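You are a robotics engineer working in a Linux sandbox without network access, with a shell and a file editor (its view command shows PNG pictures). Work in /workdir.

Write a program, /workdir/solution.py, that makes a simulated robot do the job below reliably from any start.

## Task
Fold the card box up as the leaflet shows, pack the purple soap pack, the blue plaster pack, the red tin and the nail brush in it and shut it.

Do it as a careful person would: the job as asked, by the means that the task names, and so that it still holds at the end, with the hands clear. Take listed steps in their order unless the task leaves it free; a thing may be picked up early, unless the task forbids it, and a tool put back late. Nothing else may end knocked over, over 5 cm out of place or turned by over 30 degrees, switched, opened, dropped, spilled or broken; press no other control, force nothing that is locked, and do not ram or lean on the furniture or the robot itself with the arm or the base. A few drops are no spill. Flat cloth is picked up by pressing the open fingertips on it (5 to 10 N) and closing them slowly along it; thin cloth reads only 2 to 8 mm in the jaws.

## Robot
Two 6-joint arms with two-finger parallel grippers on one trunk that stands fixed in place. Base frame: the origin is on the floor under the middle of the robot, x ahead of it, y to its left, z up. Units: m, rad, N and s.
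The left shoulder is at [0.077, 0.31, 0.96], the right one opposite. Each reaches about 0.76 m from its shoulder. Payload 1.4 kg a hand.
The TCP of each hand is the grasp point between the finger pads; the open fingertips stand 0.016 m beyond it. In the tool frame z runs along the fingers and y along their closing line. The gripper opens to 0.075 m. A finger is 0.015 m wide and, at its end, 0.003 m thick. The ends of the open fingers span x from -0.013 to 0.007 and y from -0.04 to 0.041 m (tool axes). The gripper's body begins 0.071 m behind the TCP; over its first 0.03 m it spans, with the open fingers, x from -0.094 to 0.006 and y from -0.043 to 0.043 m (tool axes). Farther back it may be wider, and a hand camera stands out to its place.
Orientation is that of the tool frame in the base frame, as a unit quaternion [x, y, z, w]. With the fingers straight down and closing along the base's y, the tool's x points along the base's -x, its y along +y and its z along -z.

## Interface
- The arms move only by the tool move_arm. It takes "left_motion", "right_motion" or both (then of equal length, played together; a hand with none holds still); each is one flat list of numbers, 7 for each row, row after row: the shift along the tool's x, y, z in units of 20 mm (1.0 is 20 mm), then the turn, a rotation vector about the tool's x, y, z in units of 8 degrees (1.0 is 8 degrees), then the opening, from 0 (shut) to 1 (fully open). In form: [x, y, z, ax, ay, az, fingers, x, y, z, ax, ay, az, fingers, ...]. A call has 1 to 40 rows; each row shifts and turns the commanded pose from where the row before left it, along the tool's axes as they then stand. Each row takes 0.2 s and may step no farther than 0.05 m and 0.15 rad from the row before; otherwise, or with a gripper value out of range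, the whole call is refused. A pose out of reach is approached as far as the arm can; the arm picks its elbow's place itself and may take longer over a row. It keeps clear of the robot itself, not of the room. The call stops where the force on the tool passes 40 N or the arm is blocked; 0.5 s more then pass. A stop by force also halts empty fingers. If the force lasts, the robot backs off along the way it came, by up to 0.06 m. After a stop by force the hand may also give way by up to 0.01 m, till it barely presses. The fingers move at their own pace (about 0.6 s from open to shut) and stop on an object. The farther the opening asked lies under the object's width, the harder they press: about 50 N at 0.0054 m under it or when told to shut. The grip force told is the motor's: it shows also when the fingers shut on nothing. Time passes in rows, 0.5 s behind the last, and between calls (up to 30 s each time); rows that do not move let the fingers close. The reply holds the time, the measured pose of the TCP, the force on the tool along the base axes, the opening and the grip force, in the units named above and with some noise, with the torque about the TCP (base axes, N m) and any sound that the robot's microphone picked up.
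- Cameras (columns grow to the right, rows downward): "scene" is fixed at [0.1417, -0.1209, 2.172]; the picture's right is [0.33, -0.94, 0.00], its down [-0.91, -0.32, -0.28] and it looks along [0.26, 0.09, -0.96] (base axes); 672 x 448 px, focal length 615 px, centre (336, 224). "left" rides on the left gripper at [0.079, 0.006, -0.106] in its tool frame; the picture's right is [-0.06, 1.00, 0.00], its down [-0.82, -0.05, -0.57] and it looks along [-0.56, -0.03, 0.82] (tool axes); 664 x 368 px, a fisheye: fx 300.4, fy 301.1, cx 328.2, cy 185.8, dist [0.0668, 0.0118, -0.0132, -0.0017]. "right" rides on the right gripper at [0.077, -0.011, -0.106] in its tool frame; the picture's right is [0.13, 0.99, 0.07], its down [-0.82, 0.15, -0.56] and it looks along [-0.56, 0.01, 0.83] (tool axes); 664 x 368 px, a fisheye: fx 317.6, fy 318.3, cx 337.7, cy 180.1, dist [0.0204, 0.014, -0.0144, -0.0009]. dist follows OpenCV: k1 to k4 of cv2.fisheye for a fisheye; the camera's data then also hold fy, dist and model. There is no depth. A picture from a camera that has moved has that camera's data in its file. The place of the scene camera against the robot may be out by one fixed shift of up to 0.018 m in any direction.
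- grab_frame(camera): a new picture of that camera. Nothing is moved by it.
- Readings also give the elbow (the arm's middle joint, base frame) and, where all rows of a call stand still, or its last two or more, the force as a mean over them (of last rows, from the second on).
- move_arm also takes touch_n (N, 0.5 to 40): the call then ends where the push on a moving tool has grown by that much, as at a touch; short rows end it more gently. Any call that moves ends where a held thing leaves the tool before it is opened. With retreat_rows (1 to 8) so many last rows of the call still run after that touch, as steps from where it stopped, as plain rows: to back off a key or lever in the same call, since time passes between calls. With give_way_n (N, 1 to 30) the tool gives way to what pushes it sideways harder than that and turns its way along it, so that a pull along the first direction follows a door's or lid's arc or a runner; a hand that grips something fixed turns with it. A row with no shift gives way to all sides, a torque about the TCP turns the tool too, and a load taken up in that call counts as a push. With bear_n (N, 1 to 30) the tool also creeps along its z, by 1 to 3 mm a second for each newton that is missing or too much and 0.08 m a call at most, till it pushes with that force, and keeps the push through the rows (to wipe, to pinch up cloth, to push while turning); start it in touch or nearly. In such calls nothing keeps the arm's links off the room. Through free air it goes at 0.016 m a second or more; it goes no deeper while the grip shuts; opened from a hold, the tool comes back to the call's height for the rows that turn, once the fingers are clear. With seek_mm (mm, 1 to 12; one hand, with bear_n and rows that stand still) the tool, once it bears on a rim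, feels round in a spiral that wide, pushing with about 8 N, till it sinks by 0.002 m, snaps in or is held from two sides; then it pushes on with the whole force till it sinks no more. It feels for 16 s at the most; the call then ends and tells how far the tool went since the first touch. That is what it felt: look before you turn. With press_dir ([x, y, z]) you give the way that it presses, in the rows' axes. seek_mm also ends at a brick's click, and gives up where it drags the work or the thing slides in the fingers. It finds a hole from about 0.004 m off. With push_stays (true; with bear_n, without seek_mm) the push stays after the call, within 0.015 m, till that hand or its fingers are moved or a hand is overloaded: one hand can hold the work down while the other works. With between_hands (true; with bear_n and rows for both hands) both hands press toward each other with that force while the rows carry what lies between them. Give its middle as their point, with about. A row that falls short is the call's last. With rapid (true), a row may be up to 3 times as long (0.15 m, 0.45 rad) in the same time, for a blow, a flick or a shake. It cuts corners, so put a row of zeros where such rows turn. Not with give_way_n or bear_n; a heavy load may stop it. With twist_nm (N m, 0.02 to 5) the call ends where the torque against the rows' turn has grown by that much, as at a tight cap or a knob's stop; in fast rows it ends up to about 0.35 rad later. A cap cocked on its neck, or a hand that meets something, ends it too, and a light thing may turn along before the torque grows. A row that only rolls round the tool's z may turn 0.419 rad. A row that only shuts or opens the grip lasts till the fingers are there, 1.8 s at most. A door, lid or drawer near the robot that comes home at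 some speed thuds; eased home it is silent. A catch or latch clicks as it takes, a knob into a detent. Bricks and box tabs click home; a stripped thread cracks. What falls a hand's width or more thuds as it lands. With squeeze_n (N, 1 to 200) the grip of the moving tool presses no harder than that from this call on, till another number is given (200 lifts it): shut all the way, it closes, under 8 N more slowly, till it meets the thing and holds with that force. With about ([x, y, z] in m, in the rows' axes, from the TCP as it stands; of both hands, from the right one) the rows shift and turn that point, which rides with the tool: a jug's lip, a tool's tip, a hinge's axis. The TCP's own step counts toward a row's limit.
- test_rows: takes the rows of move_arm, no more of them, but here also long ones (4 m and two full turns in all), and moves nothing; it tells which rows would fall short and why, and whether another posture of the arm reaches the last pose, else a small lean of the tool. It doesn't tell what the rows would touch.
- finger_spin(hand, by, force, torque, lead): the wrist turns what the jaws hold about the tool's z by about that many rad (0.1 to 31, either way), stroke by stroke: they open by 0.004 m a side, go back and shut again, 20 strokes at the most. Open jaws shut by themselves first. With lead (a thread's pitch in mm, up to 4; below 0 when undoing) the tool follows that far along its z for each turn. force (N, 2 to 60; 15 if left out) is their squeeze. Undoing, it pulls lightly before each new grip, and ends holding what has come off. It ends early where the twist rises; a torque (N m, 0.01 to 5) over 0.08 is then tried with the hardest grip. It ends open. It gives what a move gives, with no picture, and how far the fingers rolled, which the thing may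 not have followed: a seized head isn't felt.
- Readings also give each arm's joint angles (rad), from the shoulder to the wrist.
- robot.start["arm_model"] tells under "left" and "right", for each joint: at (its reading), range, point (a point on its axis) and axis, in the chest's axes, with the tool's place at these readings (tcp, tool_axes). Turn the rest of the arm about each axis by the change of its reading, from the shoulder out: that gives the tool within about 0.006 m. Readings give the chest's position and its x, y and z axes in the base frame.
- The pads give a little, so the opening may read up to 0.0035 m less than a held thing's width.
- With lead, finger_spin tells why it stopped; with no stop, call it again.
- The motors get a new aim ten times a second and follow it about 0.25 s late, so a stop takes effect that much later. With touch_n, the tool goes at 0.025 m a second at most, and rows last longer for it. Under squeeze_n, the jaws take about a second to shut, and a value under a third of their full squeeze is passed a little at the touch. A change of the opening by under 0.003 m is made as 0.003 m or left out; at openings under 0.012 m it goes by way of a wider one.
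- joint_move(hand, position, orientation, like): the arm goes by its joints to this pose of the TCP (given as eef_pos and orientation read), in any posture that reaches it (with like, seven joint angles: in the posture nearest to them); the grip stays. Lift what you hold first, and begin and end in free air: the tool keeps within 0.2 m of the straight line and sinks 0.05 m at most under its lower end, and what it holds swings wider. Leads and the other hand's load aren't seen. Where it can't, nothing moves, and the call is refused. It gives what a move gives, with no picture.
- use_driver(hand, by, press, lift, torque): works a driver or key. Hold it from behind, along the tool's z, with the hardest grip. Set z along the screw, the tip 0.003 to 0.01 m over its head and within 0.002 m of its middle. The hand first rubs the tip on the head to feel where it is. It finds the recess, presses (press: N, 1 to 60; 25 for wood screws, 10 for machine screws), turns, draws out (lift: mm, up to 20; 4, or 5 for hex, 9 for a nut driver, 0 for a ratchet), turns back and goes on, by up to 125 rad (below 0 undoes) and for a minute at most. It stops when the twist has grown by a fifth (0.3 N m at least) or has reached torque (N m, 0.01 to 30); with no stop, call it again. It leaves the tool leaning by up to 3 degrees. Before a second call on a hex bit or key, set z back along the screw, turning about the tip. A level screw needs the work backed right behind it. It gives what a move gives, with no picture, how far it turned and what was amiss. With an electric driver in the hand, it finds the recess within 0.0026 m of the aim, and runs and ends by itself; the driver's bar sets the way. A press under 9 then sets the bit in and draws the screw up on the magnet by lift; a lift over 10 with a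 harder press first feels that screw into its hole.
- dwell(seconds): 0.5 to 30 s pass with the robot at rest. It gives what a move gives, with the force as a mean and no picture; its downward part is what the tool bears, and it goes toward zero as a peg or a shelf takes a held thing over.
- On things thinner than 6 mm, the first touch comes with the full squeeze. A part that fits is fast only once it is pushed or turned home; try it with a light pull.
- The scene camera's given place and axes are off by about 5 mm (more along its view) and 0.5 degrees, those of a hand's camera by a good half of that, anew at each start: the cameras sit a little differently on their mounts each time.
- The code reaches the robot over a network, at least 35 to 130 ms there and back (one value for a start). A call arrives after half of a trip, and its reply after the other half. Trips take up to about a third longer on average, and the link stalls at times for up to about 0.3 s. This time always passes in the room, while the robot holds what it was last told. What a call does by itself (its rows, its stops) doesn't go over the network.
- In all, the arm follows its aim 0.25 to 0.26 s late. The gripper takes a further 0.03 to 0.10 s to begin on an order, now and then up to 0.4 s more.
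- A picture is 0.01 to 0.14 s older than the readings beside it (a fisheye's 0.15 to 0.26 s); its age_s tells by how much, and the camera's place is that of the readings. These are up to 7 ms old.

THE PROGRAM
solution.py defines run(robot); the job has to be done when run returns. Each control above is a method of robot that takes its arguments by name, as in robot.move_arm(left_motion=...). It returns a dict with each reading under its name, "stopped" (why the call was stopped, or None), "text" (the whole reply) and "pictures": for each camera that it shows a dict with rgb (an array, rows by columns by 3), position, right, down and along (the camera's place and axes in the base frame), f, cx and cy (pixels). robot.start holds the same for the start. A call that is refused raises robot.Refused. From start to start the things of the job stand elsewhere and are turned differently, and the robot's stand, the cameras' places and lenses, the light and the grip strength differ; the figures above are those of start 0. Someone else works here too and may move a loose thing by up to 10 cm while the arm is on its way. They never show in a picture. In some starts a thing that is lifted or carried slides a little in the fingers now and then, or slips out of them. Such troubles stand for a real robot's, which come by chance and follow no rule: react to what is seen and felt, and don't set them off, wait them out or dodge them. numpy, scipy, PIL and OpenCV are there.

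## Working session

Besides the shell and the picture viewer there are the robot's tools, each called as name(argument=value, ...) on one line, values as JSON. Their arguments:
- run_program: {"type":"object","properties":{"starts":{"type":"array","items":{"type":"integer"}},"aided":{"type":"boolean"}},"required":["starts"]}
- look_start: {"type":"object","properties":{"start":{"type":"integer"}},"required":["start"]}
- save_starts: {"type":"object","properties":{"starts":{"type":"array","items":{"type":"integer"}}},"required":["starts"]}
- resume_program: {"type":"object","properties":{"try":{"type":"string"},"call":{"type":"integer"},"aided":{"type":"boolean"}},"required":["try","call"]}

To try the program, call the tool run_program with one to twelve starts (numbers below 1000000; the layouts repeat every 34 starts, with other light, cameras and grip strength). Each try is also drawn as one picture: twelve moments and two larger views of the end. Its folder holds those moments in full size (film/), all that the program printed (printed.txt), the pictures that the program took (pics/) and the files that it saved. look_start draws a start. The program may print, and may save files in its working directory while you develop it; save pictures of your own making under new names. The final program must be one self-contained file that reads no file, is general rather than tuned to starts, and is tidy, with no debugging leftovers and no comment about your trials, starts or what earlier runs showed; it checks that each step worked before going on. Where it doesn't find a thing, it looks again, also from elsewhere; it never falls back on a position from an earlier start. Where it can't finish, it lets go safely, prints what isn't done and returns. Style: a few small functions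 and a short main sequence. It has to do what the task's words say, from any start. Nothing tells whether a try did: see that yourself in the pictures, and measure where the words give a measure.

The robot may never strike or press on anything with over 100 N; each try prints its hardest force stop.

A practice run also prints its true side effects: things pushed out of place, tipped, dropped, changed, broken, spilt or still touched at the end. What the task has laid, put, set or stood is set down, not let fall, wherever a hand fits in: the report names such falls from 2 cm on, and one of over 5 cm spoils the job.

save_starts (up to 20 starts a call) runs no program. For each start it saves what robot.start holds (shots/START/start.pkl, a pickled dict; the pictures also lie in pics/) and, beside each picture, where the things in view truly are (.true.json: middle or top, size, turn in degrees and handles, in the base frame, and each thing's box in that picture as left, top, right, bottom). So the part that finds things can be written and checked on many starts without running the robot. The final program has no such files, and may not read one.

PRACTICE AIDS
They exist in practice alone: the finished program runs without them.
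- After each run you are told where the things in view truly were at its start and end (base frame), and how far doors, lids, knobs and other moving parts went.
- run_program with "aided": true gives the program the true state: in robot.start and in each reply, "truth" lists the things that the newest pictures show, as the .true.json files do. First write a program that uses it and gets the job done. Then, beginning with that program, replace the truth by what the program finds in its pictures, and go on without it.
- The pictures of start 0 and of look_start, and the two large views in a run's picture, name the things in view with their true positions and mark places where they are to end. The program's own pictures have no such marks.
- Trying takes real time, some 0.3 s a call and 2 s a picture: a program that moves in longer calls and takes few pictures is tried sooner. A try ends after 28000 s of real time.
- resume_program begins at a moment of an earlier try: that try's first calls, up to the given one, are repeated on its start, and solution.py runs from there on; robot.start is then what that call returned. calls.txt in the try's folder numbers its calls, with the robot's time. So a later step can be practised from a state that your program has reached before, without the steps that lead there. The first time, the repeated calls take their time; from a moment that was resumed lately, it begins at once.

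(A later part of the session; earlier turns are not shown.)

run_program(starts=[102,112,128,131,113,115], aided=true)

```text
start 102: the program ran to its end; ended at 910 s after 456 calls; force stops 0; side effects: cw kit on the floor; picture: runs/092_start102/film.png
truly, at the start (base frame, m): card box middle [0.513, -0.048, 0.739], turned 149.0 degrees; purple soap pack middle [0.472, 0.4, 0.749], turned -174.0 degrees; card box inside top [0.512, -0.05, 0.74], turned 149.0 degrees; blue plaster pack middle [0.566, -0.459, 0.747], turned 21.0 degrees; red tin middle [0.585, -0.35, 0.748], turned 84.0 degrees; nail brush middle [0.613, 0.372, 0.749], turned 67.0 degrees; card box right side middle [0.408, 0.015, 0.739], turned to 0.0 degrees (shut 90.0, open 0.0); card box right front ear middle [0.463, 0.107, 0.739], turned to -0.0 degrees (shut 90.0, open 0.0); card box right back ear middle [0.354, -0.077, 0.739], turned to 0.0 degrees (shut 90.0, open 0.0); card box lid flap middle [0.356, -0.311, 0.739], turned to 0.0 degrees (shut 90.0, open 0.0); card box front wall middle [0.568, 0.044, 0.739], turned to -0.0 degrees (shut 90.0, open 0.0); card box wall top middle [0.583, 0.069, 0.739], turned to -0.0 degrees (shut 90.0, open 0.0); card box inner wall middle [0.597, 0.093, 0.739], turned to -0.0 degrees (shut 90.0, open 0.0); card box right lid wing middle [0.308, -0.173, 0.739], turned to 0.0 degrees (shut 90.0, open 0.0); card box back wall middle [0.458, -0.14, 0.739], turned to -0.0 degrees (shut 90.0, open 0.0); card box lid middle [0.406, -0.228, 0.739], turned to -0.0 degrees (shut 90.0, open 0.0)
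truly, at the end (base frame, m): card box middle [0.583, 0.127, -0.001], turned 108.0 degrees; purple soap pack middle [0.472, 0.4, 0.749], turned -174.0 degrees; card box inside top [0.581, 0.126, 0.0], turned 108.0 degrees; blue plaster pack middle [0.566, -0.459, 0.747], turned 21.0 degrees; red tin middle [0.585, -0.35, 0.748], turned 84.0 degrees; nail brush middle [0.613, 0.372, 0.749], turned 67.0 degrees
truly, parts that move: card box right side turns from 90 (shut) to 0 (open) degrees: 0 at the start, 0 to 77.4 on the way, 51.1 at the end; card box right front ear turns from 90 (shut) to 0 (open) degrees: -0 at the start, -0 to 1.3 on the way, 1.3 at the end; card box right back ear turns from 90 (shut) to 0 (open) degrees: 0 at the start, 0 to 0.5 on the way, 0.5 at the end; card box lid flap turns from 90 (shut) to 0 (open) degrees: 0 at the start, 0 to 0 on the way, 0 at the end; card box front wall turns from 90 (shut) to 0 (open) degrees: -0 at the start, -0 to 1.3 on the way, 0.9 at the end; card box wall top turns from 90 (shut) to 0 (open) degrees: -0 at the start, -0 to -0 on the way, 0 at the end; card box inner wall turns from 90 (shut) to 0 (open) degrees: -0 at the start, -0 to -0 on the way, 0 at the end; card box right lid wing turns from 90 (shut) to 0 (open) degrees: 0 at the start, 0 to 0 on the way, -0 at the end

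start 112: the program ran to its end; ended at 1329 s after 633 calls; force stops 0; side effects: none; picture: runs/092_start112/film.png
truly, at the start (base frame, m): card box middle [0.409, -0.084, 0.747], turned -14.0 degrees; purple soap pack middle [0.583, -0.408, 0.758], turned -152.0 degrees; card box inside top [0.409, -0.082, 0.749], turned -14.0 degrees; blue plaster pack middle [0.674, 0.03, 0.755], turned -112.0 degrees; red tin middle [0.41, -0.442, 0.755], turned 3.0 degrees; nail brush middle [0.627, 0.281, 0.758], turned -150.0 degrees; card box wall top middle [0.377, -0.216, 0.747], turned to -0.0 degrees (shut 90.0, open 0.0); card box front wall middle [0.384, -0.188, 0.747], turned to -0.0 degrees (shut 90.0, open 0.0); card box inner wall middle [0.37, -0.243, 0.747], turned to -0.0 degrees (shut 90.0, open 0.0); card box left front ear middle [0.265, -0.159, 0.747], turned to -0.0 degrees (shut 90.0, open 0.0); card box left side middle [0.29, -0.055, 0.747], turned to 0.0 degrees (shut 90.0, open 0.0); card box right front ear middle [0.502, -0.217, 0.747], turned to -0.0 degrees (shut 90.0, open 0.0); card box right side middle [0.528, -0.112, 0.747], turned to 0.0 degrees (shut 90.0, open 0.0); card box back wall middle [0.434, 0.021, 0.747], turned to -0.0 degrees (shut 90.0, open 0.0); card box left back ear middle [0.316, 0.049, 0.747], turned to 0.0 degrees (shut 90.0, open 0.0); card box left lid wing middle [0.351, 0.149, 0.747], turned to 0.0 degrees (shut 90.0, open 0.0)
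truly, at the end (base frame, m): card box middle [0.409, -0.084, 0.747], turned -14.0 degrees; purple soap pack middle [0.583, -0.408, 0.758], turned -152.0 degrees; card box inside top [0.409, -0.082, 0.749], turned -14.0 degrees; blue plaster pack middle [0.679, 0.028, 0.755], turned -112.0 degrees; red tin middle [0.41, -0.442, 0.755], turned 3.0 degrees; nail brush middle [0.627, 0.281, 0.758], turned -150.0 degrees; card box inner wall middle [0.37, -0.243, 0.747], turned to -0.0 degrees (shut 90.0, open 0.0); card box wall top middle [0.377, -0.216, 0.747], turned to -0.0 degrees (shut 90.0, open 0.0); card box front wall middle [0.384, -0.188, 0.747], turned to -0.0 degrees (shut 90.0, open 0.0); card box lid flap middle [0.481, 0.215, 0.747], turned to 0.0 degrees (shut 90.0, open 0.0); card box left front ear middle [0.265, -0.159, 0.747], turned to -0.0 degrees (shut 90.0, open 0.0); card box left lid wing middle [0.351, 0.149, 0.747], turned to 0.0 degrees (shut 90.0, open 0.0); card box right front ear middle [0.502, -0.217, 0.747], turned to -0.0 degrees (shut 90.0, open 0.0)
truly, parts that move: card box wall top turns from 90 (shut) to 0 (open) degrees: -0 at the start, -0 to -0 on the way, -0 at the end; card box front wall turns from 90 (shut) to 0 (open) degrees: -0 at the start, -0 to -0 on the way, -0 at the end; card box inner wall turns from 90 (shut) to 0 (open) degrees: -0 at the start, -0 to -0 on the way, -0 at the end; card box left front ear turns from 90 (shut) to 0 (open) degrees: -0 at the start, -0 to -0 on the way, -0 at the end; card box left side turns from 90 (shut) to 0 (open) degrees: 0 at the start, 0 to 0 on the way, 0 at the end; card box right front ear turns from 90 (shut) to 0 (open) degrees: -0 at the start, -0 to -0 on the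 way, -0 at the end; card box right side turns from 90 (shut) to 0 (open) degrees: 0 at the start, 0 to 0 on the way, 0 at the end; card box back wall turns from 90 (shut) to 0 (open) degrees: -0 at the start, -0 to -0 on the way, -0 at the end

start 128: the program ran to its end; ended at 1849 s after 765 calls; force stops 0; side effects: none; picture: runs/092_start128/film.png
truly, at the start (base frame, m): card box middle [0.392, -0.119, 0.74], turned -19.0 degrees; purple soap pack middle [0.319, -0.548, 0.749], turned 81.0 degrees; card box inside top [0.392, -0.118, 0.741], turned -19.0 degrees; blue plaster pack middle [0.297, 0.234, 0.749], turned 53.0 degrees; red tin middle [0.539, -0.453, 0.748], turned 179.0 degrees; nail brush middle [0.436, 0.275, 0.75], turned 92.0 degrees; card box left back ear middle [0.311, 0.021, 0.74], turned to 0.0 degrees (shut 90.0, open 0.0); card box left side middle [0.276, -0.08, 0.74], turned to 0.0 degrees (shut 90.0, open 0.0); card box left lid wing middle [0.355, 0.118, 0.74], turned to 0.0 degrees (shut 90.0, open 0.0); card box back wall middle [0.427, -0.018, 0.74], turned to -0.0 degrees (shut 90.0, open 0.0); card box lid middle [0.46, 0.078, 0.74], turned to 0.0 degrees (shut 90.0, open 0.0); card box left front ear middle [0.242, -0.182, 0.74], turned to -0.0 degrees (shut 90.0, open 0.0); card box lid flap middle [0.492, 0.171, 0.74], turned to 0.0 degrees (shut 90.0, open 0.0); card box front wall middle [0.357, -0.221, 0.74], turned to -0.0 degrees (shut 90.0, open 0.0); card box right back ear middle [0.542, -0.058, 0.74], turned to 0.0 degrees (shut 90.0, open 0.0); card box wall top middle [0.348, -0.248, 0.74], turned to -0.0 degrees (shut 90.0, open 0.0)
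truly, at the end (base frame, m): card box wall top middle [0.44, -0.143, 0.792], turned to 80.6 degrees (shut 90.0, open 0.0); card box front wall middle [0.44, -0.147, 0.766], turned to 89.5 degrees (shut 90.0, open 0.0); card box inner wall middle [0.439, -0.14, 0.767], turned to 98.5 degrees (shut 90.0, open 0.0)
truly, parts that move: card box left back ear turns from 90 (shut) to 0 (open) degrees: 0 at the start, -22.4 to 151.8 on the way, 89.6 at the end; card box left side turns from 90 (shut) to 0 (open) degrees: 0 at the start, 0 to 144.2 on the way, 89.7 at the end; card box left lid wing turns from 90 (shut) to 0 (open) degrees: 0 at the start, 0 to 154.9 on the way, 92.8 at the end; card box back wall turns from 90 (shut) to 0 (open) degrees: -0 at the start, -1.8 to 90.5 on the way, 87.7 at the end; card box lid turns from 90 (shut) to 0 (open) degrees: 0 at the start, -1.6 to 94.7 on the way, 94.7 at the end; card box left front ear turns from 90 (shut) to 0 (open) degrees: -0 at the start, -22.5 to 149.2 on the way, 89.6 at the end; card box lid flap turns from 90 (shut) to 0 (open) degrees: 0 at the start, 0 to 109.3 on the way, 85 at the end; card box front wall turns from 90 (shut) to 0 (open) degrees: -0 at the start, -0 to 89.9 on the way, 89.5 at the end

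start 131: the program ran to its end; ended at 2088 s after 975 calls; force stops 0; side effects: none; picture: runs/092_start131/film.png
truly, at the start (base frame, m): card box middle [0.495, -0.173, 0.742], turned -30.0 degrees; purple soap pack middle [0.627, -0.5, 0.752], turned 27.0 degrees; card box inside top [0.496, -0.172, 0.743], turned -30.0 degrees; blue plaster pack middle [0.509, 0.226, 0.751], turned 51.0 degrees; red tin middle [0.466, -0.493, 0.751], turned -31.0 degrees; nail brush middle [0.747, 0.191, 0.751], turned 2.0 degrees; card box left front ear middle [0.336, -0.207, 0.742], turned to -0.0 degrees (shut 90.0, open 0.0); card box wall top middle [0.428, -0.292, 0.742], turned to -0.0 degrees (shut 90.0, open 0.0); card box inner wall middle [0.414, -0.317, 0.742], turned to -0.0 degrees (shut 90.0, open 0.0); card box front wall middle [0.442, -0.267, 0.742], turned to -0.0 degrees (shut 90.0, open 0.0); card box left side middle [0.389, -0.113, 0.742], turned to 0.0 degrees (shut 90.0, open 0.0); card box right front ear middle [0.548, -0.327, 0.742], turned to -0.0 degrees (shut 90.0, open 0.0); card box left back ear middle [0.441, -0.02, 0.742], turned to 0.0 degrees (shut 90.0, open 0.0); card box back wall middle [0.548, -0.08, 0.742], turned to -0.0 degrees (shut 90.0, open 0.0); card box right side middle [0.601, -0.234, 0.742], turned to 0.0 degrees (shut 90.0, open 0.0); card box right back ear middle [0.654, -0.141, 0.742], turned to 0.0 degrees (shut 90.0, open 0.0)
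truly, at the end (base frame, m): card box middle [0.414, -0.049, 0.742], turned 11.0 degrees; purple soap pack middle [0.627, -0.5, 0.752], turned 27.0 degrees; card box inside top [0.413, -0.047, 0.744], turned 11.0 degrees; blue plaster pack middle [0.117, 0.171, 0.082], turned 92.0 degrees; red tin middle [0.466, -0.493, 0.751], turned -31.0 degrees; nail brush middle [0.526, 0.435, 0.751], turned 1.0 degrees; card box lid flap middle [0.353, 0.252, 0.742], turned to 0.0 degrees (shut 90.0, open 0.0); card box lid middle [0.373, 0.156, 0.742], turned to 0.0 degrees (shut 90.0, open 0.0); card box wall top middle [0.429, -0.126, 0.793], turned to 83.6 degrees (shut 90.0, open 0.0); card box left lid wing middle [0.262, 0.138, 0.742], turned to 1.3 degrees (shut 90.0, open 0.0); card box front wall middle [0.43, -0.129, 0.768], turned to 89.5 degrees (shut 90.0, open 0.0); card box right lid wing middle [0.481, 0.182, 0.742], turned to 0.0 degrees (shut 90.0, open 0.0); card box inner wall middle [0.428, -0.122, 0.769], turned to 95.6 degrees (shut 90.0, open 0.0)
truly, parts that move: card box left front ear turns from 90 (shut) to 0 (open) degrees: -0 at the start, -21.6 to 154.2 on the way, 89.6 at the end; card box wall top turns from 90 (shut) to 0 (open) degrees: -0 at the start, -0 to 101.2 on the way, 83.6 at the end; card box inner wall turns from 90 (shut) to 0 (open) degrees: -0 at the start, -1.2 to 109 on the way, 95.6 at the end; card box front wall turns from 90 (shut) to 0 (open) degrees: -0 at the start, -0 to 89.9 on the way, 89.5 at the end; card box left side turns from 90 (shut) to 0 (open) degrees: 0 at the start, 0 to 145.5 on the way, 88.9 at the end; card box right front ear turns from 90 (shut) to 0 (open) degrees: -0 at the start, -6.7 to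 146.6 on the way, 89.6 at the end; card box left back ear turns from 90 (shut) to 0 (open) degrees: 0 at the start, -21.9 to 154.3 on the way, 92 at the end; card box back wall turns from 90 (shut) to 0 (open) degrees: -0 at the start, -1.5 to 2.6 on the way, -0 at the end

start 113: the program ran to its end; ended at 2104 s after 860 calls; force stops 0; side effects: none; picture: runs/092_start113/film.png
truly, at the start (base frame, m): card box middle [0.37, 0.104, 0.732], turned 23.0 degrees; purple soap pack middle [0.334, 0.459, 0.742], turned -32.0 degrees; card box inside top [0.37, 0.105, 0.733], turned 23.0 degrees; blue plaster pack middle [0.561, 0.433, 0.741], turned 147.0 degrees; red tin middle [0.353, -0.256, 0.74], turned -56.0 degrees; nail brush middle [0.506, -0.257, 0.742], turned -120.0 degrees; card box left front ear middle [0.301, -0.043, 0.732], turned to -0.0 degrees (shut 90.0, open 0.0); card box wall top middle [0.424, -0.021, 0.732], turned to -0.0 degrees (shut 90.0, open 0.0); card box inner wall middle [0.436, -0.047, 0.732], turned to -0.0 degrees (shut 90.0, open 0.0); card box front wall middle [0.413, 0.005, 0.732], turned to -0.0 degrees (shut 90.0, open 0.0); card box back wall middle [0.328, 0.202, 0.732], turned to -0.0 degrees (shut 90.0, open 0.0); card box left side middle [0.258, 0.055, 0.732], turned to 0.0 degrees (shut 90.0, open 0.0); card box lid middle [0.288, 0.296, 0.732], turned to -0.0 degrees (shut 90.0, open 0.0); card box right back ear middle [0.44, 0.25, 0.732], turned to 0.0 degrees (shut 90.0, open 0.0); card box left back ear middle [0.216, 0.153, 0.732], turned to 0.0 degrees (shut 90.0, open 0.0); card box right lid wing middle [0.389, 0.343, 0.732], turned to 0.0 degrees (shut 90.0, open 0.0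)
truly, at the end (base frame, m): card box wall top middle [0.418, -0.167, 0.784], turned to 80.8 degrees (shut 90.0, open 0.0); card box front wall middle [0.419, -0.17, 0.758], turned to 89.5 degrees (shut 90.0, open 0.0); card box inner wall middle [0.418, -0.163, 0.759], turned to 98.3 degrees (shut 90.0, open 0.0)
truly, parts that move: card box left front ear turns from 90 (shut) to 0 (open) degrees: -0 at the start, -18.5 to 143.7 on the way, 89.6 at the end; card box wall top turns from 90 (shut) to 0 (open) degrees: -0 at the start, -0 to 92.7 on the way, 80.8 at the end; card box inner wall turns from 90 (shut) to 0 (open) degrees: -0 at the start, -0 to 108.4 on the way, 98.3 at the end; card box front wall turns from 90 (shut) to 0 (open) degrees: -0 at the start, -0 to 89.9 on the way, 89.5 at the end; card box back wall turns from 90 (shut) to 0 (open) degrees: -0 at the start, -1.6 to 90.5 on the way, 87.7 at the end; card box left side turns from 90 (shut) to 0 (open) degrees: 0 at the start, 0 to 142.8 on the way, 91.2 at the end; card box lid turns from 90 (shut) to 0 (open) degrees: -0 at the start, -1.2 to 94.7 on the way, 94.7 at the end; card box right back ear turns from 90 (shut) to 0 (open) degrees: 0 at the start, -6.6 to 152 on the way, 90.1 at the end

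start 115: the program ran to its end; ended at 1797 s after 751 calls; force stops 0; side effects: none; picture: runs/092_start115/film.png
truly, at the start (base frame, m): card box middle [0.382, -0.113, 0.734], turned -4.0 degrees; purple soap pack middle [0.36, -0.499, 0.743], turned -75.0 degrees; card box inside top [0.382, -0.112, 0.735], turned -4.0 degrees; blue plaster pack middle [0.543, 0.311, 0.743], turned -66.0 degrees; red tin middle [0.579, 0.179, 0.743], turned -102.0 degrees; nail brush middle [0.559, -0.494, 0.744], turned -13.0 degrees; card box left front ear middle [0.253, -0.212, 0.734], turned to -0.0 degrees (shut 90.0, open 0.0); card box inner wall middle [0.371, -0.277, 0.734], turned to -0.0 degrees (shut 90.0, open 0.0); card box wall top middle [0.373, -0.249, 0.734], turned to -0.0 degrees (shut 90.0, open 0.0); card box front wall middle [0.375, -0.22, 0.734], turned to -0.0 degrees (shut 90.0, open 0.0); card box left side middle [0.26, -0.105, 0.734], turned to -0.0 degrees (shut 90.0, open 0.0); card box right front ear middle [0.496, -0.229, 0.734], turned to -0.0 degrees (shut 90.0, open 0.0); card box right side middle [0.504, -0.122, 0.734], turned to 0.0 degrees (shut 90.0, open 0.0); card box lid flap middle [0.404, 0.193, 0.734], turned to 0.0 degrees (shut 90.0, open 0.0); card box left back ear middle [0.268, 0.002, 0.734], turned to 0.0 degrees (shut 90.0, open 0.0); card box back wall middle [0.39, -0.006, 0.734], turned to -0.0 degrees (shut 90.0, open 0.0)
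truly, at the end (base frame, m): card box inside top [0.421, -0.05, 0.735], turned 2.0 degrees; card box wall top middle [0.424, -0.131, 0.786], turned to 80.7 degrees (shut 90.0, open 0.0); card box front wall middle [0.424, -0.134, 0.76], turned to 89.5 degrees (shut 90.0, open 0.0); card box inner wall middle [0.424, -0.127, 0.761], turned to 98.4 degrees (shut 90.0, open 0.0)
truly, parts that move: card box left front ear turns from 90 (shut) to 0 (open) degrees: -0 at the start, -26.2 to 137.6 on the way, 89.6 at the end; card box inner wall turns from 90 (shut) to 0 (open) degrees: -0 at the start, -0 to 108.6 on the way, 98.4 at the end; card box wall top turns from 90 (shut) to 0 (open) degrees: -0 at the start, -0 to 100.9 on the way, 80.7 at the end; card box front wall turns from 90 (shut) to 0 (open) degrees: -0 at the start, -0.1 to 89.9 on the way, 89.5 at the end; card box left side turns from 90 (shut) to 0 (open) degrees: -0 at the start, -0 to 147.1 on the way, 91.4 at the end; card box right front ear turns from 90 (shut) to 0 (open) degrees: -0 at the start, -6.7 to 133.8 on the way, 89.6 at the end; card box right side turns from 90 (shut) to 0 (open) degrees: 0 at the start, 0 to 139.3 on the way, 88.7 at the end; card box lid flap turns from 90 (shut) to 0 (open) degrees: 0 at the start, 0 to 104 on the way, 85.1 at the end
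```

```bash
cd /workdir/dev; ./py sum.py; cat /tmp/dry.txt | cut -c1-260
```

```text
== 092_start113
 2#93a 3#165saa [#218 -2,0/-0.0 s+=83(112) 1s] 4#234 <#242 left hand : row 36 (row 36: would meet the other arm; short by 0.022 m)> !the left hand fell short! <#244 left hand : row 1 (row 1: would meet the other arm; short by 0.025 m)> AGAIN(flatten s-=49)#255 <#263 left hand : row 37 (row 37: would meet the other arm; short by 0.018 m)> <#265 left hand : row 1 (row 1: would meet the other arm; short by 0.022 m)> AGAIN(flatten s-=49)#276 6#307s 7#344 8#367s 9#404s 12#442s 13#476 14#492 <#537 right hand : row 1 (row 1: can't take that pose from this posture; short by 0.0 m)> 15#548s 16#580 18#603s 19#640 20#666s 21#722 22#749 23#763 !the tin is not in the hand! [#780 -3,3/0.0 e++=12(90) w-=95(103) 8s] AGAIN(pack )#780 24#808 25#821 [#860 -2,0/-0.4 li=89(95) e++=12(90) w-=96(103) 2s]
END t2103 #860 box=417,-88/1 fr=90 ri=81 in=98 ba=88 li=95 fl=85 s+=89 w+=103 e++=90 e+-=90 s-=91 w-=103 e-+=90 e--=90
== 092_start128
 2#93a !the plaster pack isn't where it was! AGAIN(raise_side )#120a 3#193sa [#233 -1,0/-0.0 s+=83(111) 1s] 4#249 6#280 7#303 8#326s 9#363s 12#400 13#418 14#434 15#484s 16#516 18#539sT(1,0,1) 19#576 20#602 AGAIN(flatten w-=69)#633 21#656 22#682 23#696 24#710 25#725
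END t1849 #765 box=428,-66/8 fr=90 ri=81 in=98 ba=88 li=95 fl=85 s+=89 w+=103 e++=90 e+-=90 s-=90 w-=93 e-+=90 e--=90
== 092_start112
 2#93a !no hand can carry the plaster pack! AGAIN(raise_side )#195a AGAIN(raise_side )#268a AGAIN(raise_side )#341a AGAIN(raise_side )#414a AGAIN(raise_side )#487a AGAIN(raise_side )#560a AGAIN(raise_side )#633 !could not fold ('side', 1)!
END t1328 #633 box=409,-84/-14
== 092_start131
 2#92a <#120 left hand : row 1 (row 1: can't take that pose from this posture; short by 0.0 m)>sas AGAIN(raise_side s+=26)#238 3#283ss [#323 0,-1/0.0 s+=83(111) 1s] 4#339 6#370s 7#407s 8#444 9#467s 12#505 13#525 14#541s 15#615sa <#644 heard: thud> !the plaster pack isn't in sight! AGAIN(tip_over )#693 AGAIN(tip_over )#740 AGAIN(tip_over )#787 AGAIN(tip_over )#834 AGAIN(tip_over )#881 AGAIN(tip_over )#928 AGAIN(tip_over )#975 !could not fold back!
END t2087 #975 box=414,-49/11 fr=90 ri=84 in=96 s+=89 e++=90 e+-=90 s-=89 w-=1 e-+=92 e--=90
== 092_start115
 2#92a 3#167s [#193 -2,-1/-0.1 s+=83(112) 1s] 4#209 6#239s 7#277 8#301 9#324s 12#362as 13#410 14#426 15#475s 16#507 17#530s 18#567 19#590 20#617 21#643 22#669 23#684 24#697 [#704 -2,9/-0.1 2s] 25#712
END t1797 #751 box=421,-52/2 fr=90 ri=81 in=98 ba=88 li=95 fl=85 s+=89 w+=103 e++=90 e+-=90 s-=91 w-=102 e-+=90 e--=90
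== 092_start102
 2#93s 3#184ss [#224 2,-2/0.0 s-=83(111) 1s] <#228 right hand : row 3 (row 3: would meet the other arm; short by 0.005 m)> <#231 right hand : row 1 (row 1: would meet the other arm; short by 0.029 m)> !the right hand fell short! <#234 heard: thud> <#235 heard: thud> [#242 -76,100/39.5 s+=0(51) w+=6(-0) s-=4(78) e--=0(-15) 3s] AGAIN(tip_over s+=51)#242 !the box has moved! AGAIN(tip_over s+=51)#254a !the tin isn't where it was! AGAIN(tip_over s+=51)#268 !the tin isn't in sight! AGAIN(tip_over s+=51)#315 AGAIN(tip_over s+=51)#362 AGAIN(tip_over s+=51)#409 AGAIN(tip_over s+=51)#456 !could not fold ('side', 1)!
END t910 #456 box=583,127/108 fr=1 ba=-1 s+=51 e+-=1 s-=78 e-+=-1 e--=-15
0 40s [raise s->420,90/-166] (tin) [tip_o s+>520,60/162] [fold_ e-+>420,60/170] [fold_ e+->480,60/-174] [fold_ e-->420,60/170] [flatt s+>460,30/154] [roll_ inner>440,60/162] !room roll_ inner -0 -0 49 [tip_o back>440,60/154] [twist flap>440,60/178] [flatt w+>4
1 149s (soap) (tin) [raise s+>380,-60/2] [tip_o s->460,-60/10] [fold_ e++>420,-60/10] [fold_ e-->380,-60/2] [tip_o front>420,-60/18] !room roll_ inner 51 -0 -0 !room roll_ inner -1 -1 49 [tip_o back>440,-60/26] [twist flap>420,-60/2]
2 198s [tip_o s->460,-30/10] [fold_ e++>420,-60/10] [fold_ e-->380,-60/2] [tip_o front>420,-60/18] !room roll_ inner 51 -0 -0 !room roll_ inner -1 -1 49 [tip_o back>440,-60/26] [twist flap>420,-60/2]
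3 100s (nail) [raise s+>400,-90/-6] [tip_o s->480,-60/18] [fold_ e++>420,-60/10] [fold_ e-->420,-60/-6] (plas) [tip_o back>420,-60/26] [twist flap>420,-60/2] [flatt w->400,-60/-14] [pack soap>400,-60/-6]
4 228s (soap) [raise s+>380,-60/2] (tin) (nail) [tip_o s->460,-60/10] [fold_ e++>420,-60/10] [fold_ e-->380,-60/2] [tip_o front>420,-60/18] !room roll_ inner 51 -0 -0 !room roll_ inner -1 -1 49 [tip_o back>460,-60/26] [twist flap>440,-60/2]
5 217s [raise s->380,60/178] (soap) (plas) [tip_o s+>460,30/170] [fold_ e-+>420,60/170] [fold_ e+->380,60/178] [tip_o front>420,60/162] !room roll_ inner 51 -0 -0 !room roll_ inner -1 -1 49 [tip_o back>420,60/154] [twist flap>420,60/178] [flatt w+>460,60/178] 
7 250s (nail) [raise s+>400,-120/2] (soap) [tip_o s->460,-60/10] [fold_ e++>420,-60/10] [fold_ e-->420,-30/2] [tip_o back>420,-60/26] [twist flap>420,-60/2]
8 91s [raise s->420,90/-166] (plas) [tip_o s+>500,60/154] !room tip_o s+ 49 -21 -21 [fold_ e-+>420,60/170] [fold_ e+->460,60/-174] [fold_ e-->420,60/170] [flatt s+>460,60/162] !room roll_ inner -9 -9 49 [tip_o back>460,60/146] [twist flap>420,60/178] [flatt w+
9 101s (tin) (nail) [raise s+>400,-90/-6] (soap) [tip_o s->460,-90/10] [fold_ e++>420,-60/10] [fold_ e-->420,-30/2] [tip_o back>440,-60/26] [twist flap>440,-60/2]
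10 187s (plas) (nail) [raise s+>400,-60/-6] [tip_o s->460,-30/10] [fold_ e++>420,-60/10] [fold_ e-->380,-60/2] [tip_o front>420,-60/18] !room roll_ inner 51 -0 -0 !room roll_ inner -1 -1 49 [tip_o back>460,-60/34] [twist flap>420,-60/2]
11 207s (soap) [tip_o s->460,-60/10] (tin) (nail) [fold_ e++>420,-60/10] [fold_ e-->380,-60/2] [tip_o front>420,-60/18] !room roll_ inner 51 -0 -0 !room roll_ inner -1 -1 49 [tip_o back>440,-60/26] [twist flap>420,-60/2]
12 34s [raise s+>400,-60/-6] (soap) [tip_o s->480,-60/18] (nail) [fold_ e++>420,-60/10] [fold_ e-+>440,-60/10] [fold_ e-->440,-30/2] [tip_o back>420,-60/26] [twist flap>420,-60/2]
13 144s (tin) [tip_o s->420,-120/18] [fold_ e-->380,-60/2] [tip_o front>420,-60/18] !room roll_ inner 51 -0 -0 !room roll_ inner -1 -1 49 [tip_o back>440,-60/26] [twist flap>420,-60/2]
14 212s (soap) [raise s+>380,-60/2] [tip_o s->460,-90/10] (plas) [fold_ e++>420,-60/10] [fold_ e-->380,-60/2] [tip_o front>420,-60/18] !room roll_ inner 51 -0 -0 !room roll_ inner -1 -1 49 [tip_o back>440,-60/26] [twist flap>440,-60/2]
15 216s (nail) [raise s->400,60/-174] (tin) [tip_o s+>460,60/170] (soap) [fold_ e-+>420,60/170] [fold_ e+->380,60/178] [tip_o front>420,60/162] !room roll_ inner 51 -0 -0 !room roll_ inner -1 -1 49 [tip_o back>420,60/154] [twist flap>420,60/178] [flatt w+>460,
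16 171s (soap) [raise s+>400,-120/2] [tip_o s->460,-90/10] [fold_ e++>420,-60/10] [fold_ e-->380,-60/2] [tip_o front>420,-60/18] !room roll_ inner 51 -0 -0 !room roll_ inner -1 -1 49 [tip_o back>440,-60/26] [twist flap>440,-60/2]
17 116s (tin) [raise s+>380,-90/2] (plas) [tip_o s->460,-90/10] [fold_ e++>420,-60/10] [fold_ e-->380,-60/2] [tip_o front>420,-60/18] !room roll_ inner 51 -0 -0 !room roll_ inner -1 -1 49 [tip_o back>460,-60/26] [twist flap>440,-60/2]
18 40s (soap) (nail) [raise s+>400,-90/-6] [tip_o s->480,-60/10] [fold_ e++>420,-60/10] [fold_ e-+>440,-60/10] [fold_ e-->440,-30/2] (plas) [tip_o back>440,-60/26] [twist flap>420,-60/2]
19 311s (tin) (nail) [tip_o s->400,-180/10] [fold_ e+->400,-60/10] (plas) [fold_ e-->380,-60/2] [tip_o front>420,-30/2] [tip_o back>420,-60/26] [twist flap>420,-60/2]
20 128s [tip_o s->460,-60/10] [fold_ e++>420,-60/10] [fold_ e-->380,-60/2] [tip_o front>420,-60/18] !room roll_ inner 51 -0 -0 !room roll_ inner -1 -1 49 [tip_o back>440,-60/26] [twist flap>440,-60/2]
21 77s (tin) [tip_o s->400,-120/18] (plas) [fold_ e+->420,-60/10] [fold_ e-->380,-60/2] [tip_o front>420,-60/18] !room roll_ inner 51 -0 -0 !room roll_ inner -1 -1 49 [tip_o back>440,-60/26] [twist flap>440,-60/2] (nail) [pack soap>440,-60/18]
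22 240s [raise s+>400,-60/-6] (plas) [tip_o s->460,-60/10] [fold_ e++>420,-60/10] [fold_ e-->380,-60/2] [tip_o front>420,-60/18] !room roll_ inner 51 -0 -0 !room roll_ inner -1 -1 49 [tip_o back>440,-60/26] [twist flap>440,-60/2] [pack soap>400,-60/2]
23 45s (tin) [fold_ e-+>420,-60/10] (nail) [fold_ e-->380,-60/2] [tip_o front>400,-60/-6] [tip_o back>440,-60/26] [twist flap>440,-60/10] [flatt w->440,-60/2]
24 1s (plas) draw [31. 85.] draw [-16. -89.] draw [16. 89.] FAIL raise s+ ['h', '_as', 'set_aside', 'set_down'] no hand can carry the nail brush
25 174s (tin) (nail) [raise s+>380,-90/2] [tip_o s->460,-90/10] [fold_ e++>420,-60/10] [fold_ e-->380,-60/2] [tip_o front>420,-60/18] !room roll_ inner 51 -0 -0 !room roll_ inner -1 -1 49 [tip_o back>440,-60/26] [twist flap>440,-60/2] [pack soap>440,-60/18]
26 249s (nail) [tip_o s->460,-90/10] (plas) [fold_ e++>420,-60/10] [fold_ e-->380,-60/2] [tip_o front>420,-60/18] !room roll_ inner 51 -0 -0 !room roll_ inner -1 -1 49 [tip_o back>440,-60/26] [twist flap>440,-60/2]
27 240s (plas) [raise s->380,60/178] [tip_o s+>460,90/170] (soap) [fold_ e-+>420,60/170] [fold_ e+->380,60/178] [fold_ e-->420,60/170] [tip_o front>420,60/162] !room roll_ inner 51 -0 -0 !room roll_ inner -1 -1 49 [tip_o back>440,60/154] [twist flap>440,60/178
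28 257s (soap) [raise s+>400,-90/-6] [tip_o s->460,-90/10] [fold_ e++>420,-60/10] [fold_ e-->380,-60/2] [tip_o front>420,-60/18] !room roll_ inner 51 -0 -0 !room roll_ inner -1 -1 49 [tip_o back>440,-60/26] [twist flap>440,-60/2]
29 50s (nail) [raise s+>400,-90/-6] (plas) [tip_o s->480,-90/26] !room tip_o s- 45 -30 -9 [fold_ e++>420,-60/10] [fold_ e-+>440,-60/18] [fold_ e-->460,-60/-6] draw [-90.   0.] draw [-89.  16.] draw [-78. -45.] (plas) [tip_o back>440,-60/26] [twist flap>440,-60
30 143s (nail) [raise s+>400,-60/-6] [tip_o s->460,-60/10] [fold_ e++>420,-60/10] [fold_ e-->420,-30/2] [tip_o back>440,-60/26] [twist flap>420,-60/2]
31 62s (plas) [raise s+>380,-60/2] [tip_o s->460,-60/10] [fold_ e++>420,-60/10] [fold_ e-->420,-60/-6] [tip_o back>440,-60/26] [twist flap>420,-60/2]
32 102s (soap) (plas) [raise s+>400,-90/-6] [tip_o s->460,-90/10] [fold_ e++>420,-60/10] [fold_ e-->420,-30/2] [tip_o back>440,-60/26] [twist flap>440,-60/2]
33 151s (soap) (tin) (nail) [raise s+>380,-60/2] [tip_o s->440,-60/10] [fold_ e++>420,-60/10] [fold_ e-->380,-60/2] [tip_o front>420,-60/18] !room roll_ inner 51 -0 -0 !room roll_ inner -1 -1 49 [tip_o back>420,-60/26] [twist flap>420,-60/2]
```

```bash
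cd /workdir/dev; cat st.sh; W=200 ./st.sh 092_start102 3 | head -70; grep -n "22[6-9]\|23[0-5]" ../runs/092_start102/calls.txt | head -12 | cut -c1-200
```

```text
#!/bin/bash
# st.sh RUN STAGE [from-try [to-try]]: the log of one stage
tr -s ' ' < $(ls -d /workdir/runs/$1* | head -1)/printed.txt | awk -v s="$2" -v a=${3:-1} -v b=${4:-${3:-1}} '/^STAGE|^END/{on=($2==s); if(on)n++} on&&n>=a&&n<=b' | grep -v -E "${X:-^$}" | cut -c1-${W:-140}
STAGE 3 tip_over s+ t370 #184 box=406,-53/169 s-=82 e-+=-1 e--=-1
 SLIDE 409,-53/170 > 500,30/154
 chose __init__ r s- 0 30 -1 sc14 0s
 look #189 moved 0,-2/-0 z745.9 err 0,0/-0.1 1s
 take #190 |r -100,3,25 e2,3,-1 F0,-1,-1 w38.7
 grip #191 box=411,-53/169 s-=90 |r -101,2,25 e1,2,-1 F0,0,-1 w2.1
 lead #192 box=497,29/153 |r -166,-72,25 e2,0,-1 F1,1,2 w2.1
 release #193 box=496,30/153 s-=82 |r -94,23,65 e2,0,-4 F0,1,2 w30.1
 look #198 moved 4,1/0 z747.0 err 0,2/0.3 1s
 SLIDE 496,31/154 > 500,30/146
 chose __init__ r s- 0 30 -1 sc14 0s
 look #203 moved -1,-3/-0 z745.6 err 0,-1/-0.2 1s
 take #204 |r -99,3,25 e3,3,-1 F1,2,4 w39.0
 grip #205 box=499,29/153 s-=90 |r -99,3,25 e3,3,-1 F1,2,4 w2.1
 lead #206 box=498,32/145 s-=89 |r -96,14,25 e3,0,-2 F-1,0,-1 w2.1
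 release #207 s-=82 |r -95,20,67 e1,-1,-1 F0,0,0 w30.6
 look #212 moved 3,-1/1 z746.9 err -1,3/0.4 1s
 chose __init__ r s- 0 30 -1 sc13 pin 115,-30,2 73s
 look #217 moved 1,-3/-0 z745.1 err 0,0/-0.1 1s
 take #218 |r -104,0,16 e3,0,1 F0,0,0 w55.5
 grip #219 box=509,24/146 s-=111 |r -104,-1,16 e4,-1,1 F-1,0,0 w2.1
 look #224 moved -11,-2/1 z745.2 BAD err 2,-2/0.0 s-=83(111) 1s
 press #225 |l 116,-30,12 e1,0,-1 F-1,0,0 w1.9
 press #226 box=509,22/145 s-=112 |l 114,-30,4 e-1,0,2 F-2,0,-13 w1.4
 >> #228 right hand out of reach, approached as far as the arm can: row 3 (row 3: the arm would meet the other arm; short by 0.005 m and 0.0 rad)
 lead #229 box=446,65/145t77 fr=1 ba=-1 s+=77 s-=62 |r 66,2,199 e-27,2,-4 F2,1,-3 w2.1
 >> #231 right hand out of reach, approached as far as the arm can: row 1 (row 1: the arm would meet the other arm; short by 0.029 m and 0.07 rad)
 lead #231 |r 69,3,197 e0,0,0 F4,3,-1 w2.1
fold ('side', 1): the right hand fell short
 withdraw #232 box=442,66/144t75 s+=75 s-=64 |l 107,-33,10 e-7,-4,7 F-2,1,-3 w20.8
 withdraw #233 box=412,84/148t59 s+=51 e+-=1 s-=78 |l 150,-48,72 e-1,0,-2 F2,-1,2 w74.7
 >> #234 heard: thud
 withdraw #234 box=409,128/84t57 e--=-15 |r 78,4,185 e-1,0,0 F0,0,1 w22.1
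 >> #235 heard: thud
 withdraw #235 box=583,127/108 |r 119,34,240 e-1,-1,-5 F1,1,1 w74.6
 look #242 moved -4,1/1 z746.0 w+~6 s-~4 BAD err -76,100/39.5 s+=0(51) w+=6(-0) s-=4(78) e--=0(-15) 3s
121:121 227.2 s move_arm
122:122 228.6 s move_arm
123:123 230.2 s move_arm
124:124 231.2 s move_arm
125:125 232.2 s move_arm
126:126 233.2 s move_arm
127:127 235.2 s move_arm
226:226 449.2 s move_arm
227:227 457.9 s move_arm
228:228 459.0 s move_arm
229:229 459.8 s move_arm
230:230 480.4 s dwell
```

```bash
cd /workdir/dev; cat src/10_kin.py | sed -n 75,141p; cat aid.py | head -120
```

```text
def blend(a, b, share):
    step = inverse(a) @ b
    return a @ nudge(share * step[:3, 3], share * turn_of(step))


def between(a, b, count=5):
    return np.array([blend(a, b, share) for share in np.linspace(0, 1, count)])


# ---------------------------------------------------------------- arm geometry

SIDE = {"left": 1, "right": -1}
LINKS = [((0, 0, 0), Z), ((20, 0, 0), Y), ((0, 0, 264), Y), ((245, 0, 60), Y), ((0, 0, -74), X), ((0, 0, 0), Z)]
LOW = np.array([-148.0, -88, -88, -178, -88, -118])
HIGH = np.array([148.0, 118, 85, -1, 88, 118])
TIP = shift(z=16)  # the fingertips' frame in the tool frame
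FLANGE = shift(-44, 0, -166.3) @ DOWN @ TIP
LENS = (82, 0, -124)  # about where the hand's camera is
JAW = 75.0
BULK = np.array(  # the arm as balls (link, centre, radius); the last three are the fingers
    [(6, x, y, -100, 15) for x in (-82, -44, -6) for y in (-32, 32)]
    + [(6, -44, 0, -135, 31), (6, 45, 0, -131, 12), (6, 88, 0, -133, 24), (6, -50, 0, -65, 12)]
    + [(4, 0, 0, -5, 34), (3, 69, 0, -76, 36), (3, 52, 0, -38, 32), (3, 5, 0, 0, 50), (2, 0, 0, 0, 46)]
    + [(2, x, 0, 60, 39) for x in (200, 150, 100, 50)] + [(1, 0, 0, z, 42) for z in (200, 140)]
    + [(6, -18, 0, -65, 26), (6, -15, 0, -38, 18), (6, -6, 0, -18, 12)],
    float,
)
RADIUS = BULK[:, 4]


def joints_of(reply, side):
    q, s = np.degrees(reply[side + "_joint angles"]), SIDE[side]
    return np.array([-s * q[0], q[1], q[3] - 90, q[4] - 90, s * (q[5] - 90), s * q[6]])


def tip_of(reply, side):
    twist = Rotation.from_quat(reply[side + "_orientation"]).as_rotvec(degrees=True)
    return nudge(1000 * np.array(reply[side + "_eef_pos"]), twist) @ TIP


def shoulder(side):
    return np.array([60.0, 300 * SIDE[side], 960])


def link_frames(side, joints):
    """The frames of the six joints and, last, of the fingertips."""
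    frame, out = shift(*shoulder(side)), []
    for k, (offset, axis) in enumerate(LINKS):
        frame = frame @ shift(*offset) @ turn(axis, joints[..., k])
        out.append(frame)
    return out + [frame @ FLANGE]


def solve_joints(side, tips):
    """Joint angles for fingertip poses; the arm is stretched toward those out of reach."""
    flange = tips @ inverse(FLANGE)
    x, y, z = np.moveaxis(flange[..., :3, 3] - shoulder(side), -1, 0)
    m = turn(Z, -atan(y, x)) @ flange
    pitch = atan(m[..., 0, 2], m[..., 2, 2])
    out, up = np.hypot(x, y) - 20 + 74 * sin(pitch), z + 74 * cos(pitch)
    span, upper, fore = np.hypot(out, up), 264, np.hypot(245, 60)
    bend = np.degrees(np.arccos(np.clip((span**2 - upper**2 - fore**2) / (2 * upper * fore), -1, 1)))
    lift = atan(out, up) - atan(fore * sin(bend), upper + fore * cos(bend))
    elbow = bend - atan(245, 60)
    sway, roll = -atan(m[..., 1, 2], length(m[..., 1, :2])), atan(m[..., 1, 0], m[..., 1, 1])
    return np.stack([atan(y, x), lift, elbow, pitch - lift - elbow, sway, roll], axis=-1)

# ======== dev layer
import pickle,sys,base64,traceback,time
class Tap:
    def __init__(s,robot): s._r=robot;s.start=robot.start;s.Refused=robot.Refused;s.log=[dict(name='start',kw={},r=s._strip(robot.start))];s.truth={};s.age={};s._t(robot.start)
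    def _strip(s,r): return {k:({c:{a:b for a,b in p.items() if a!='rgb'} for c,p in v.items()} if k=='pictures' else v) for k,v in r.items()}
    def _t(s,r):
        s.fresh=r.get('truth',[]);s.time=r.get('time_s') or s.__dict__.get('time',0)
        for t in s.fresh: n=t['name'].replace('card box ','');s.truth[n]=t;s.age[n]=len(s.log)
    def __getattr__(s,n):
        def f(**kw):
            r=getattr(s._r,n)(**kw);s.log.append(dict(name=n,kw=kw,r=s._strip(r)));s._t(r)
            if n!='grab_frame':
              for l in r['text'].split('\n'):
                if l and not l.startswith(('left_','right_','chest','time_s','stops so far','left joints allow','right joints allow')): print(f'   >> #{NO()}',l[:160])
            return r
        return f
np.set_printoptions(suppress=True,precision=1,linewidth=220)
TN={'front':'front wall','rim':'wall top','inner':'inner wall','back':'back wall','lid':'lid','flap':'lid flap'}
for s,n in((1,'right'),(-1,'left')): TN.update({('side',s):n+' side',('wing',s):n+' lid wing',('ear',s,1):n+' back ear',('ear',s,-1):n+' front ear'})
IN={'soap pack':'purple soap pack','plaster pack':'blue plaster pack','tin':'red tin','nail brush':'nail brush'}
def SH(n): return n[:2] if isinstance(n,str) else n.name[:4] if isinstance(n,Item) else n[0][0]+''.join('+-'[v<0] for v in n[1:]) if isinstance(n,tuple) else str(n)
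def NO(): return len(TAP.log)-1+CALL0
def I(v): return ','.join(str(int(round(x))) for x in v)
def YAW(p): return atan(p[1,0],p[0,0])
def PL(p): return f'{I(p[:2,3])}/{YAW(p):.0f}'
def true_angles(): return {k:TAP.truth[v]['now'] for k,v in TN.items() if v in TAP.truth}
def box_true():
    t=TAP.truth['card box'];now={k:v for k,v in TAP.truth.items() if TAP.age[k]>=len(TAP.log)-3}
    P={'left side':(-96.6,0),'right side':(96.6,0),'front wall':(0,-81.6),'back wall':(0,81.6)}
    a=np.array([(0,0)]+[P[k] for k in P if k in now]);c=1000*np.array([t['centre']]+[now[k]['pivot'] for k in P if k in now]);w=np.r_[.01,np.ones(len(a)-1)][:,None]
    x=least_squares(lambda x:np.r_[(w*(carry(shift(x[0],x[1])@turn(Z,x[2]),np.c_[a,0*a[:,0]])-c)[:,:2]).ravel(),x[2]-t['yaw']],[*c[0,:2],t['yaw']]).x
    return shift(x[0],x[1],BENCH.place[2,3])@turn(Z,x[2])
LAST={};QUIET=('travel','lift','find_flat','<listcomp>');CALL0=0;OFFSET=None;SNAPS={};LOOKS=[];STAGE=1;RESUME=None;STOP=99;CHEAT=0
def state(full=False):
    if 'card box' not in TAP.truth: return f'#{NO()}'
    t=TAP.truth['card box'];now=dict(box=f"{I(1000*np.array(t['centre'][:2]))}/{t['yaw']:.0f}"+(f"t{t['tilt']}" if t['tilt'] else ''),**{SH(k):int(round(v)) for k,v in true_angles().items()})
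    for k,v in IN.items():
        if v in TAP.truth and not full: t=TAP.truth[v];now[k[:4]]=f"{I(1000*np.array(t['centre']))}/{t['yaw']:.0f}"+(f"t{t['tilt']}" if t.get('tilt') else '')
    out=' '.join(f'{k}={v}' for k,v in now.items() if (v if full else LAST.get(k,0)!=v));LAST.update(now);return f'#{NO()} '+out
def WRAP(owner,name):
    def deco(f):
        g=getattr(owner,name) if owner else globals()[name]
        def h(*a,**k): return f(g,*a,**k)
        h.__name__=name
        setattr(owner,name,h) if owner else globals().__setitem__(name,h)
    return deco
def WHO():
    f=sys._getframe(1)
    while f.f_code.co_name in ('move','h','_','together','send','play','WHO'): f=f.f_back
    return f.f_code.co_name
@WRAP(None,'play')
def _(g,p,**k):
    who=WHO()
    try: g(p,**k)
    finally:
        B=inverse(BENCH.place);st=state()
        if who not in QUIET or '=' in st:
            o=f"  {who} {st}"
            for a in p:
                T=B@a.pose;o+=f" |{a.side[0]} {I(T[:3,3])} e{I((T-B@a.target)[:3,3])} F{I(B[:3,:3]@a.push())} w{a.width:.1f}"
            print(o)
@WRAP(Bench,'choose')
def _(g,b,*a,**k):
    t=time.time();r=g(b,*a,**k);print(' chose',WHO(),r.arm.side[0],*map(SH,r.option),f'sc{r.score:.0f}','' if r.pin is None else 'pin '+I(r.pin[:3,3]),f'{time.time()-t:.0f}s');return r
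@WRAP(None,'slide')
def _(g,b,p): print(' SLIDE',PL(b.place),'>',PL(p));g(b,p)
@WRAP(None,'set_aside')
def _(g,b,it,p): print(' ASIDE',SH(it),PL(it.place));g(b,it,p)
@WRAP(Bench,'look')
def _(g,b,arm,*ch):
    global OFFSET
    p0,a0=b.place,dict(b.angles);t=time.process_time();g(b,arm,*ch);T=true_angles();o='';tp=None
    if 'card box' in TAP.truth:
        if OFFSET is None: OFFSET=b.place@inverse(box_true())
        tp=OFFSET@box_true();d=inverse(tp)@b.place;T['tilt']=TAP.truth['card box']['tilt'];tilt=T.pop('tilt')
        bad=[f'{SH(k)}={b.angles[k]:.0f}({v:.0f})' for k,v in T.items() if abs(b.angles[k]-v)>4.5]+['TILT']*((tilt>8)!=b.angles['tilt'])
        o=('BAD ' if length(d[:2,3])>8+.9*tilt or any(abs(b.angles[k]-v)>(18 if k in('rim','inner') else 12) for k,v in T.items()) else '')+f'err {I(d[:2,3])}/{YAW(d):.1f} '+' '.join(bad)
    print(f' look {state()} moved {PL(inverse(p0)@b.place)} z{b.place[2,3]:.1f}',*(f'{SH(k)}~{b.angles[k]:.0f}' for k in ch if b.angles[k]),o,f'{time.process_time()-t:.0f}s')
    LOOKS.append(dict(call=len(TAP.log)-1,no=NO(),poses=[v.pose for v in b.views],p0=p0,a0=a0,changed=ch,p1=b.place,a1=dict(b.angles),T=T|{'tilt':tilt} if tp is not None else T,tp=tp))
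    if CHEAT: b.angles|={k:v for k,v in T.items() if abs(b.angles[k]-v)>8}
def snapshot(b):
    return dict(stage=STAGE,call=NO(),offset=OFFSET,place=b.place,angles=dict(b.angles),scene=b.scene,table=dict(vars(b.table)),truth=dict(TAP.truth),
        extra={k:v for k,v in vars(b).items() if k not in ('robot','arms','place','angles','scene','table','items','views')},
        items=[{k:v for k,v in vars(i).items() if k!='test'} for i in b.items],arms=[{k:v for k,v in vars(a).items() if k not in('robot','other','reply')} for a in b.arms])
@WRAP(None,'survey')
def _(g,b):
    global BENCH,CALL0,OFFSET;BENCH=b
    if not RESUME: g(b);print('SURVEY',state(),PL(b.place),'edge',PL(b.table.edge),'leaflet',PL(b.table.leaflet));return
    S=RESUME;CALL0,OFFSET=S['call'],S['offset'];b.place,b.angles,b.scene=S['place'],S['angles'],S['scene'];b.table=Table.__new__(Table);vars(b.table).update(S['table']);vars(b).update(S['extra'])
    TAP.truth=S['truth']|TAP.truth;TAP.age=dict.fromkeys(S['truth'],-99)|TAP.age
    for o,d in zip(b.items+b.arms,S['items']+S['arms']): vars(o).update(d)
    for a in b.arms: a.read(TAP.start)
    v=View(TAP.grab_frame(camera='scene')['pictures']['scene'])
    if length((v.pose-b.scene)[:3,3])>45:
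        F=stacked(b.place,b.angles);x=adjust([v],lambda x:([v.pose@nudge(x[:3],x[3:])],F),np.repeat((20.,2),3),(30,16,8,4,2))[0];b.scene=v.pose@nudge(x[:3],x[3:])
    print('RESUMED',state(True),agreement([b.snap(None)],b.place,b.angles))
class Done(BaseException): pass
@WRAP(None,'until')
def _(g,b,done,task,stroke,*args):
    global STAGE;STAGE+=1
    if RESUME and STAGE<RESUME['stage']: return
    def d():
        r=done()
        if not r:
            SNAPS[NO()]=pickle.dumps(snapshot(b));print(f'STAGE {STAGE}',stroke.__name__,*map(SH,args),f't{TAP.time:.0f}',state(True))
            if STAGE>STOP: raise Done
        return r
    g(b,d,task,stroke,*args)
_run=run
def run(robot):
    global TAP
    TAP=Tap(robot)
    try: _run(TAP)
    except Done: pass
    except Exception: print('CRASH',[(f.name,f.lineno) for f in traceback.extract_tb(sys.exc_info()[2]) if f.name not in 'h_'][-5:],repr(sys.exc_info()[1])[:200])
    finally:
        print(f'END t{TAP.time:.0f}',state(True))
        pickle.dump(TAP.log,open('log.pkl','wb'));pickle.dump((SNAPS,LOOKS),open('state.pkl','wb'));print(' '*3000)
@WRAP(None,'trimmed')
```

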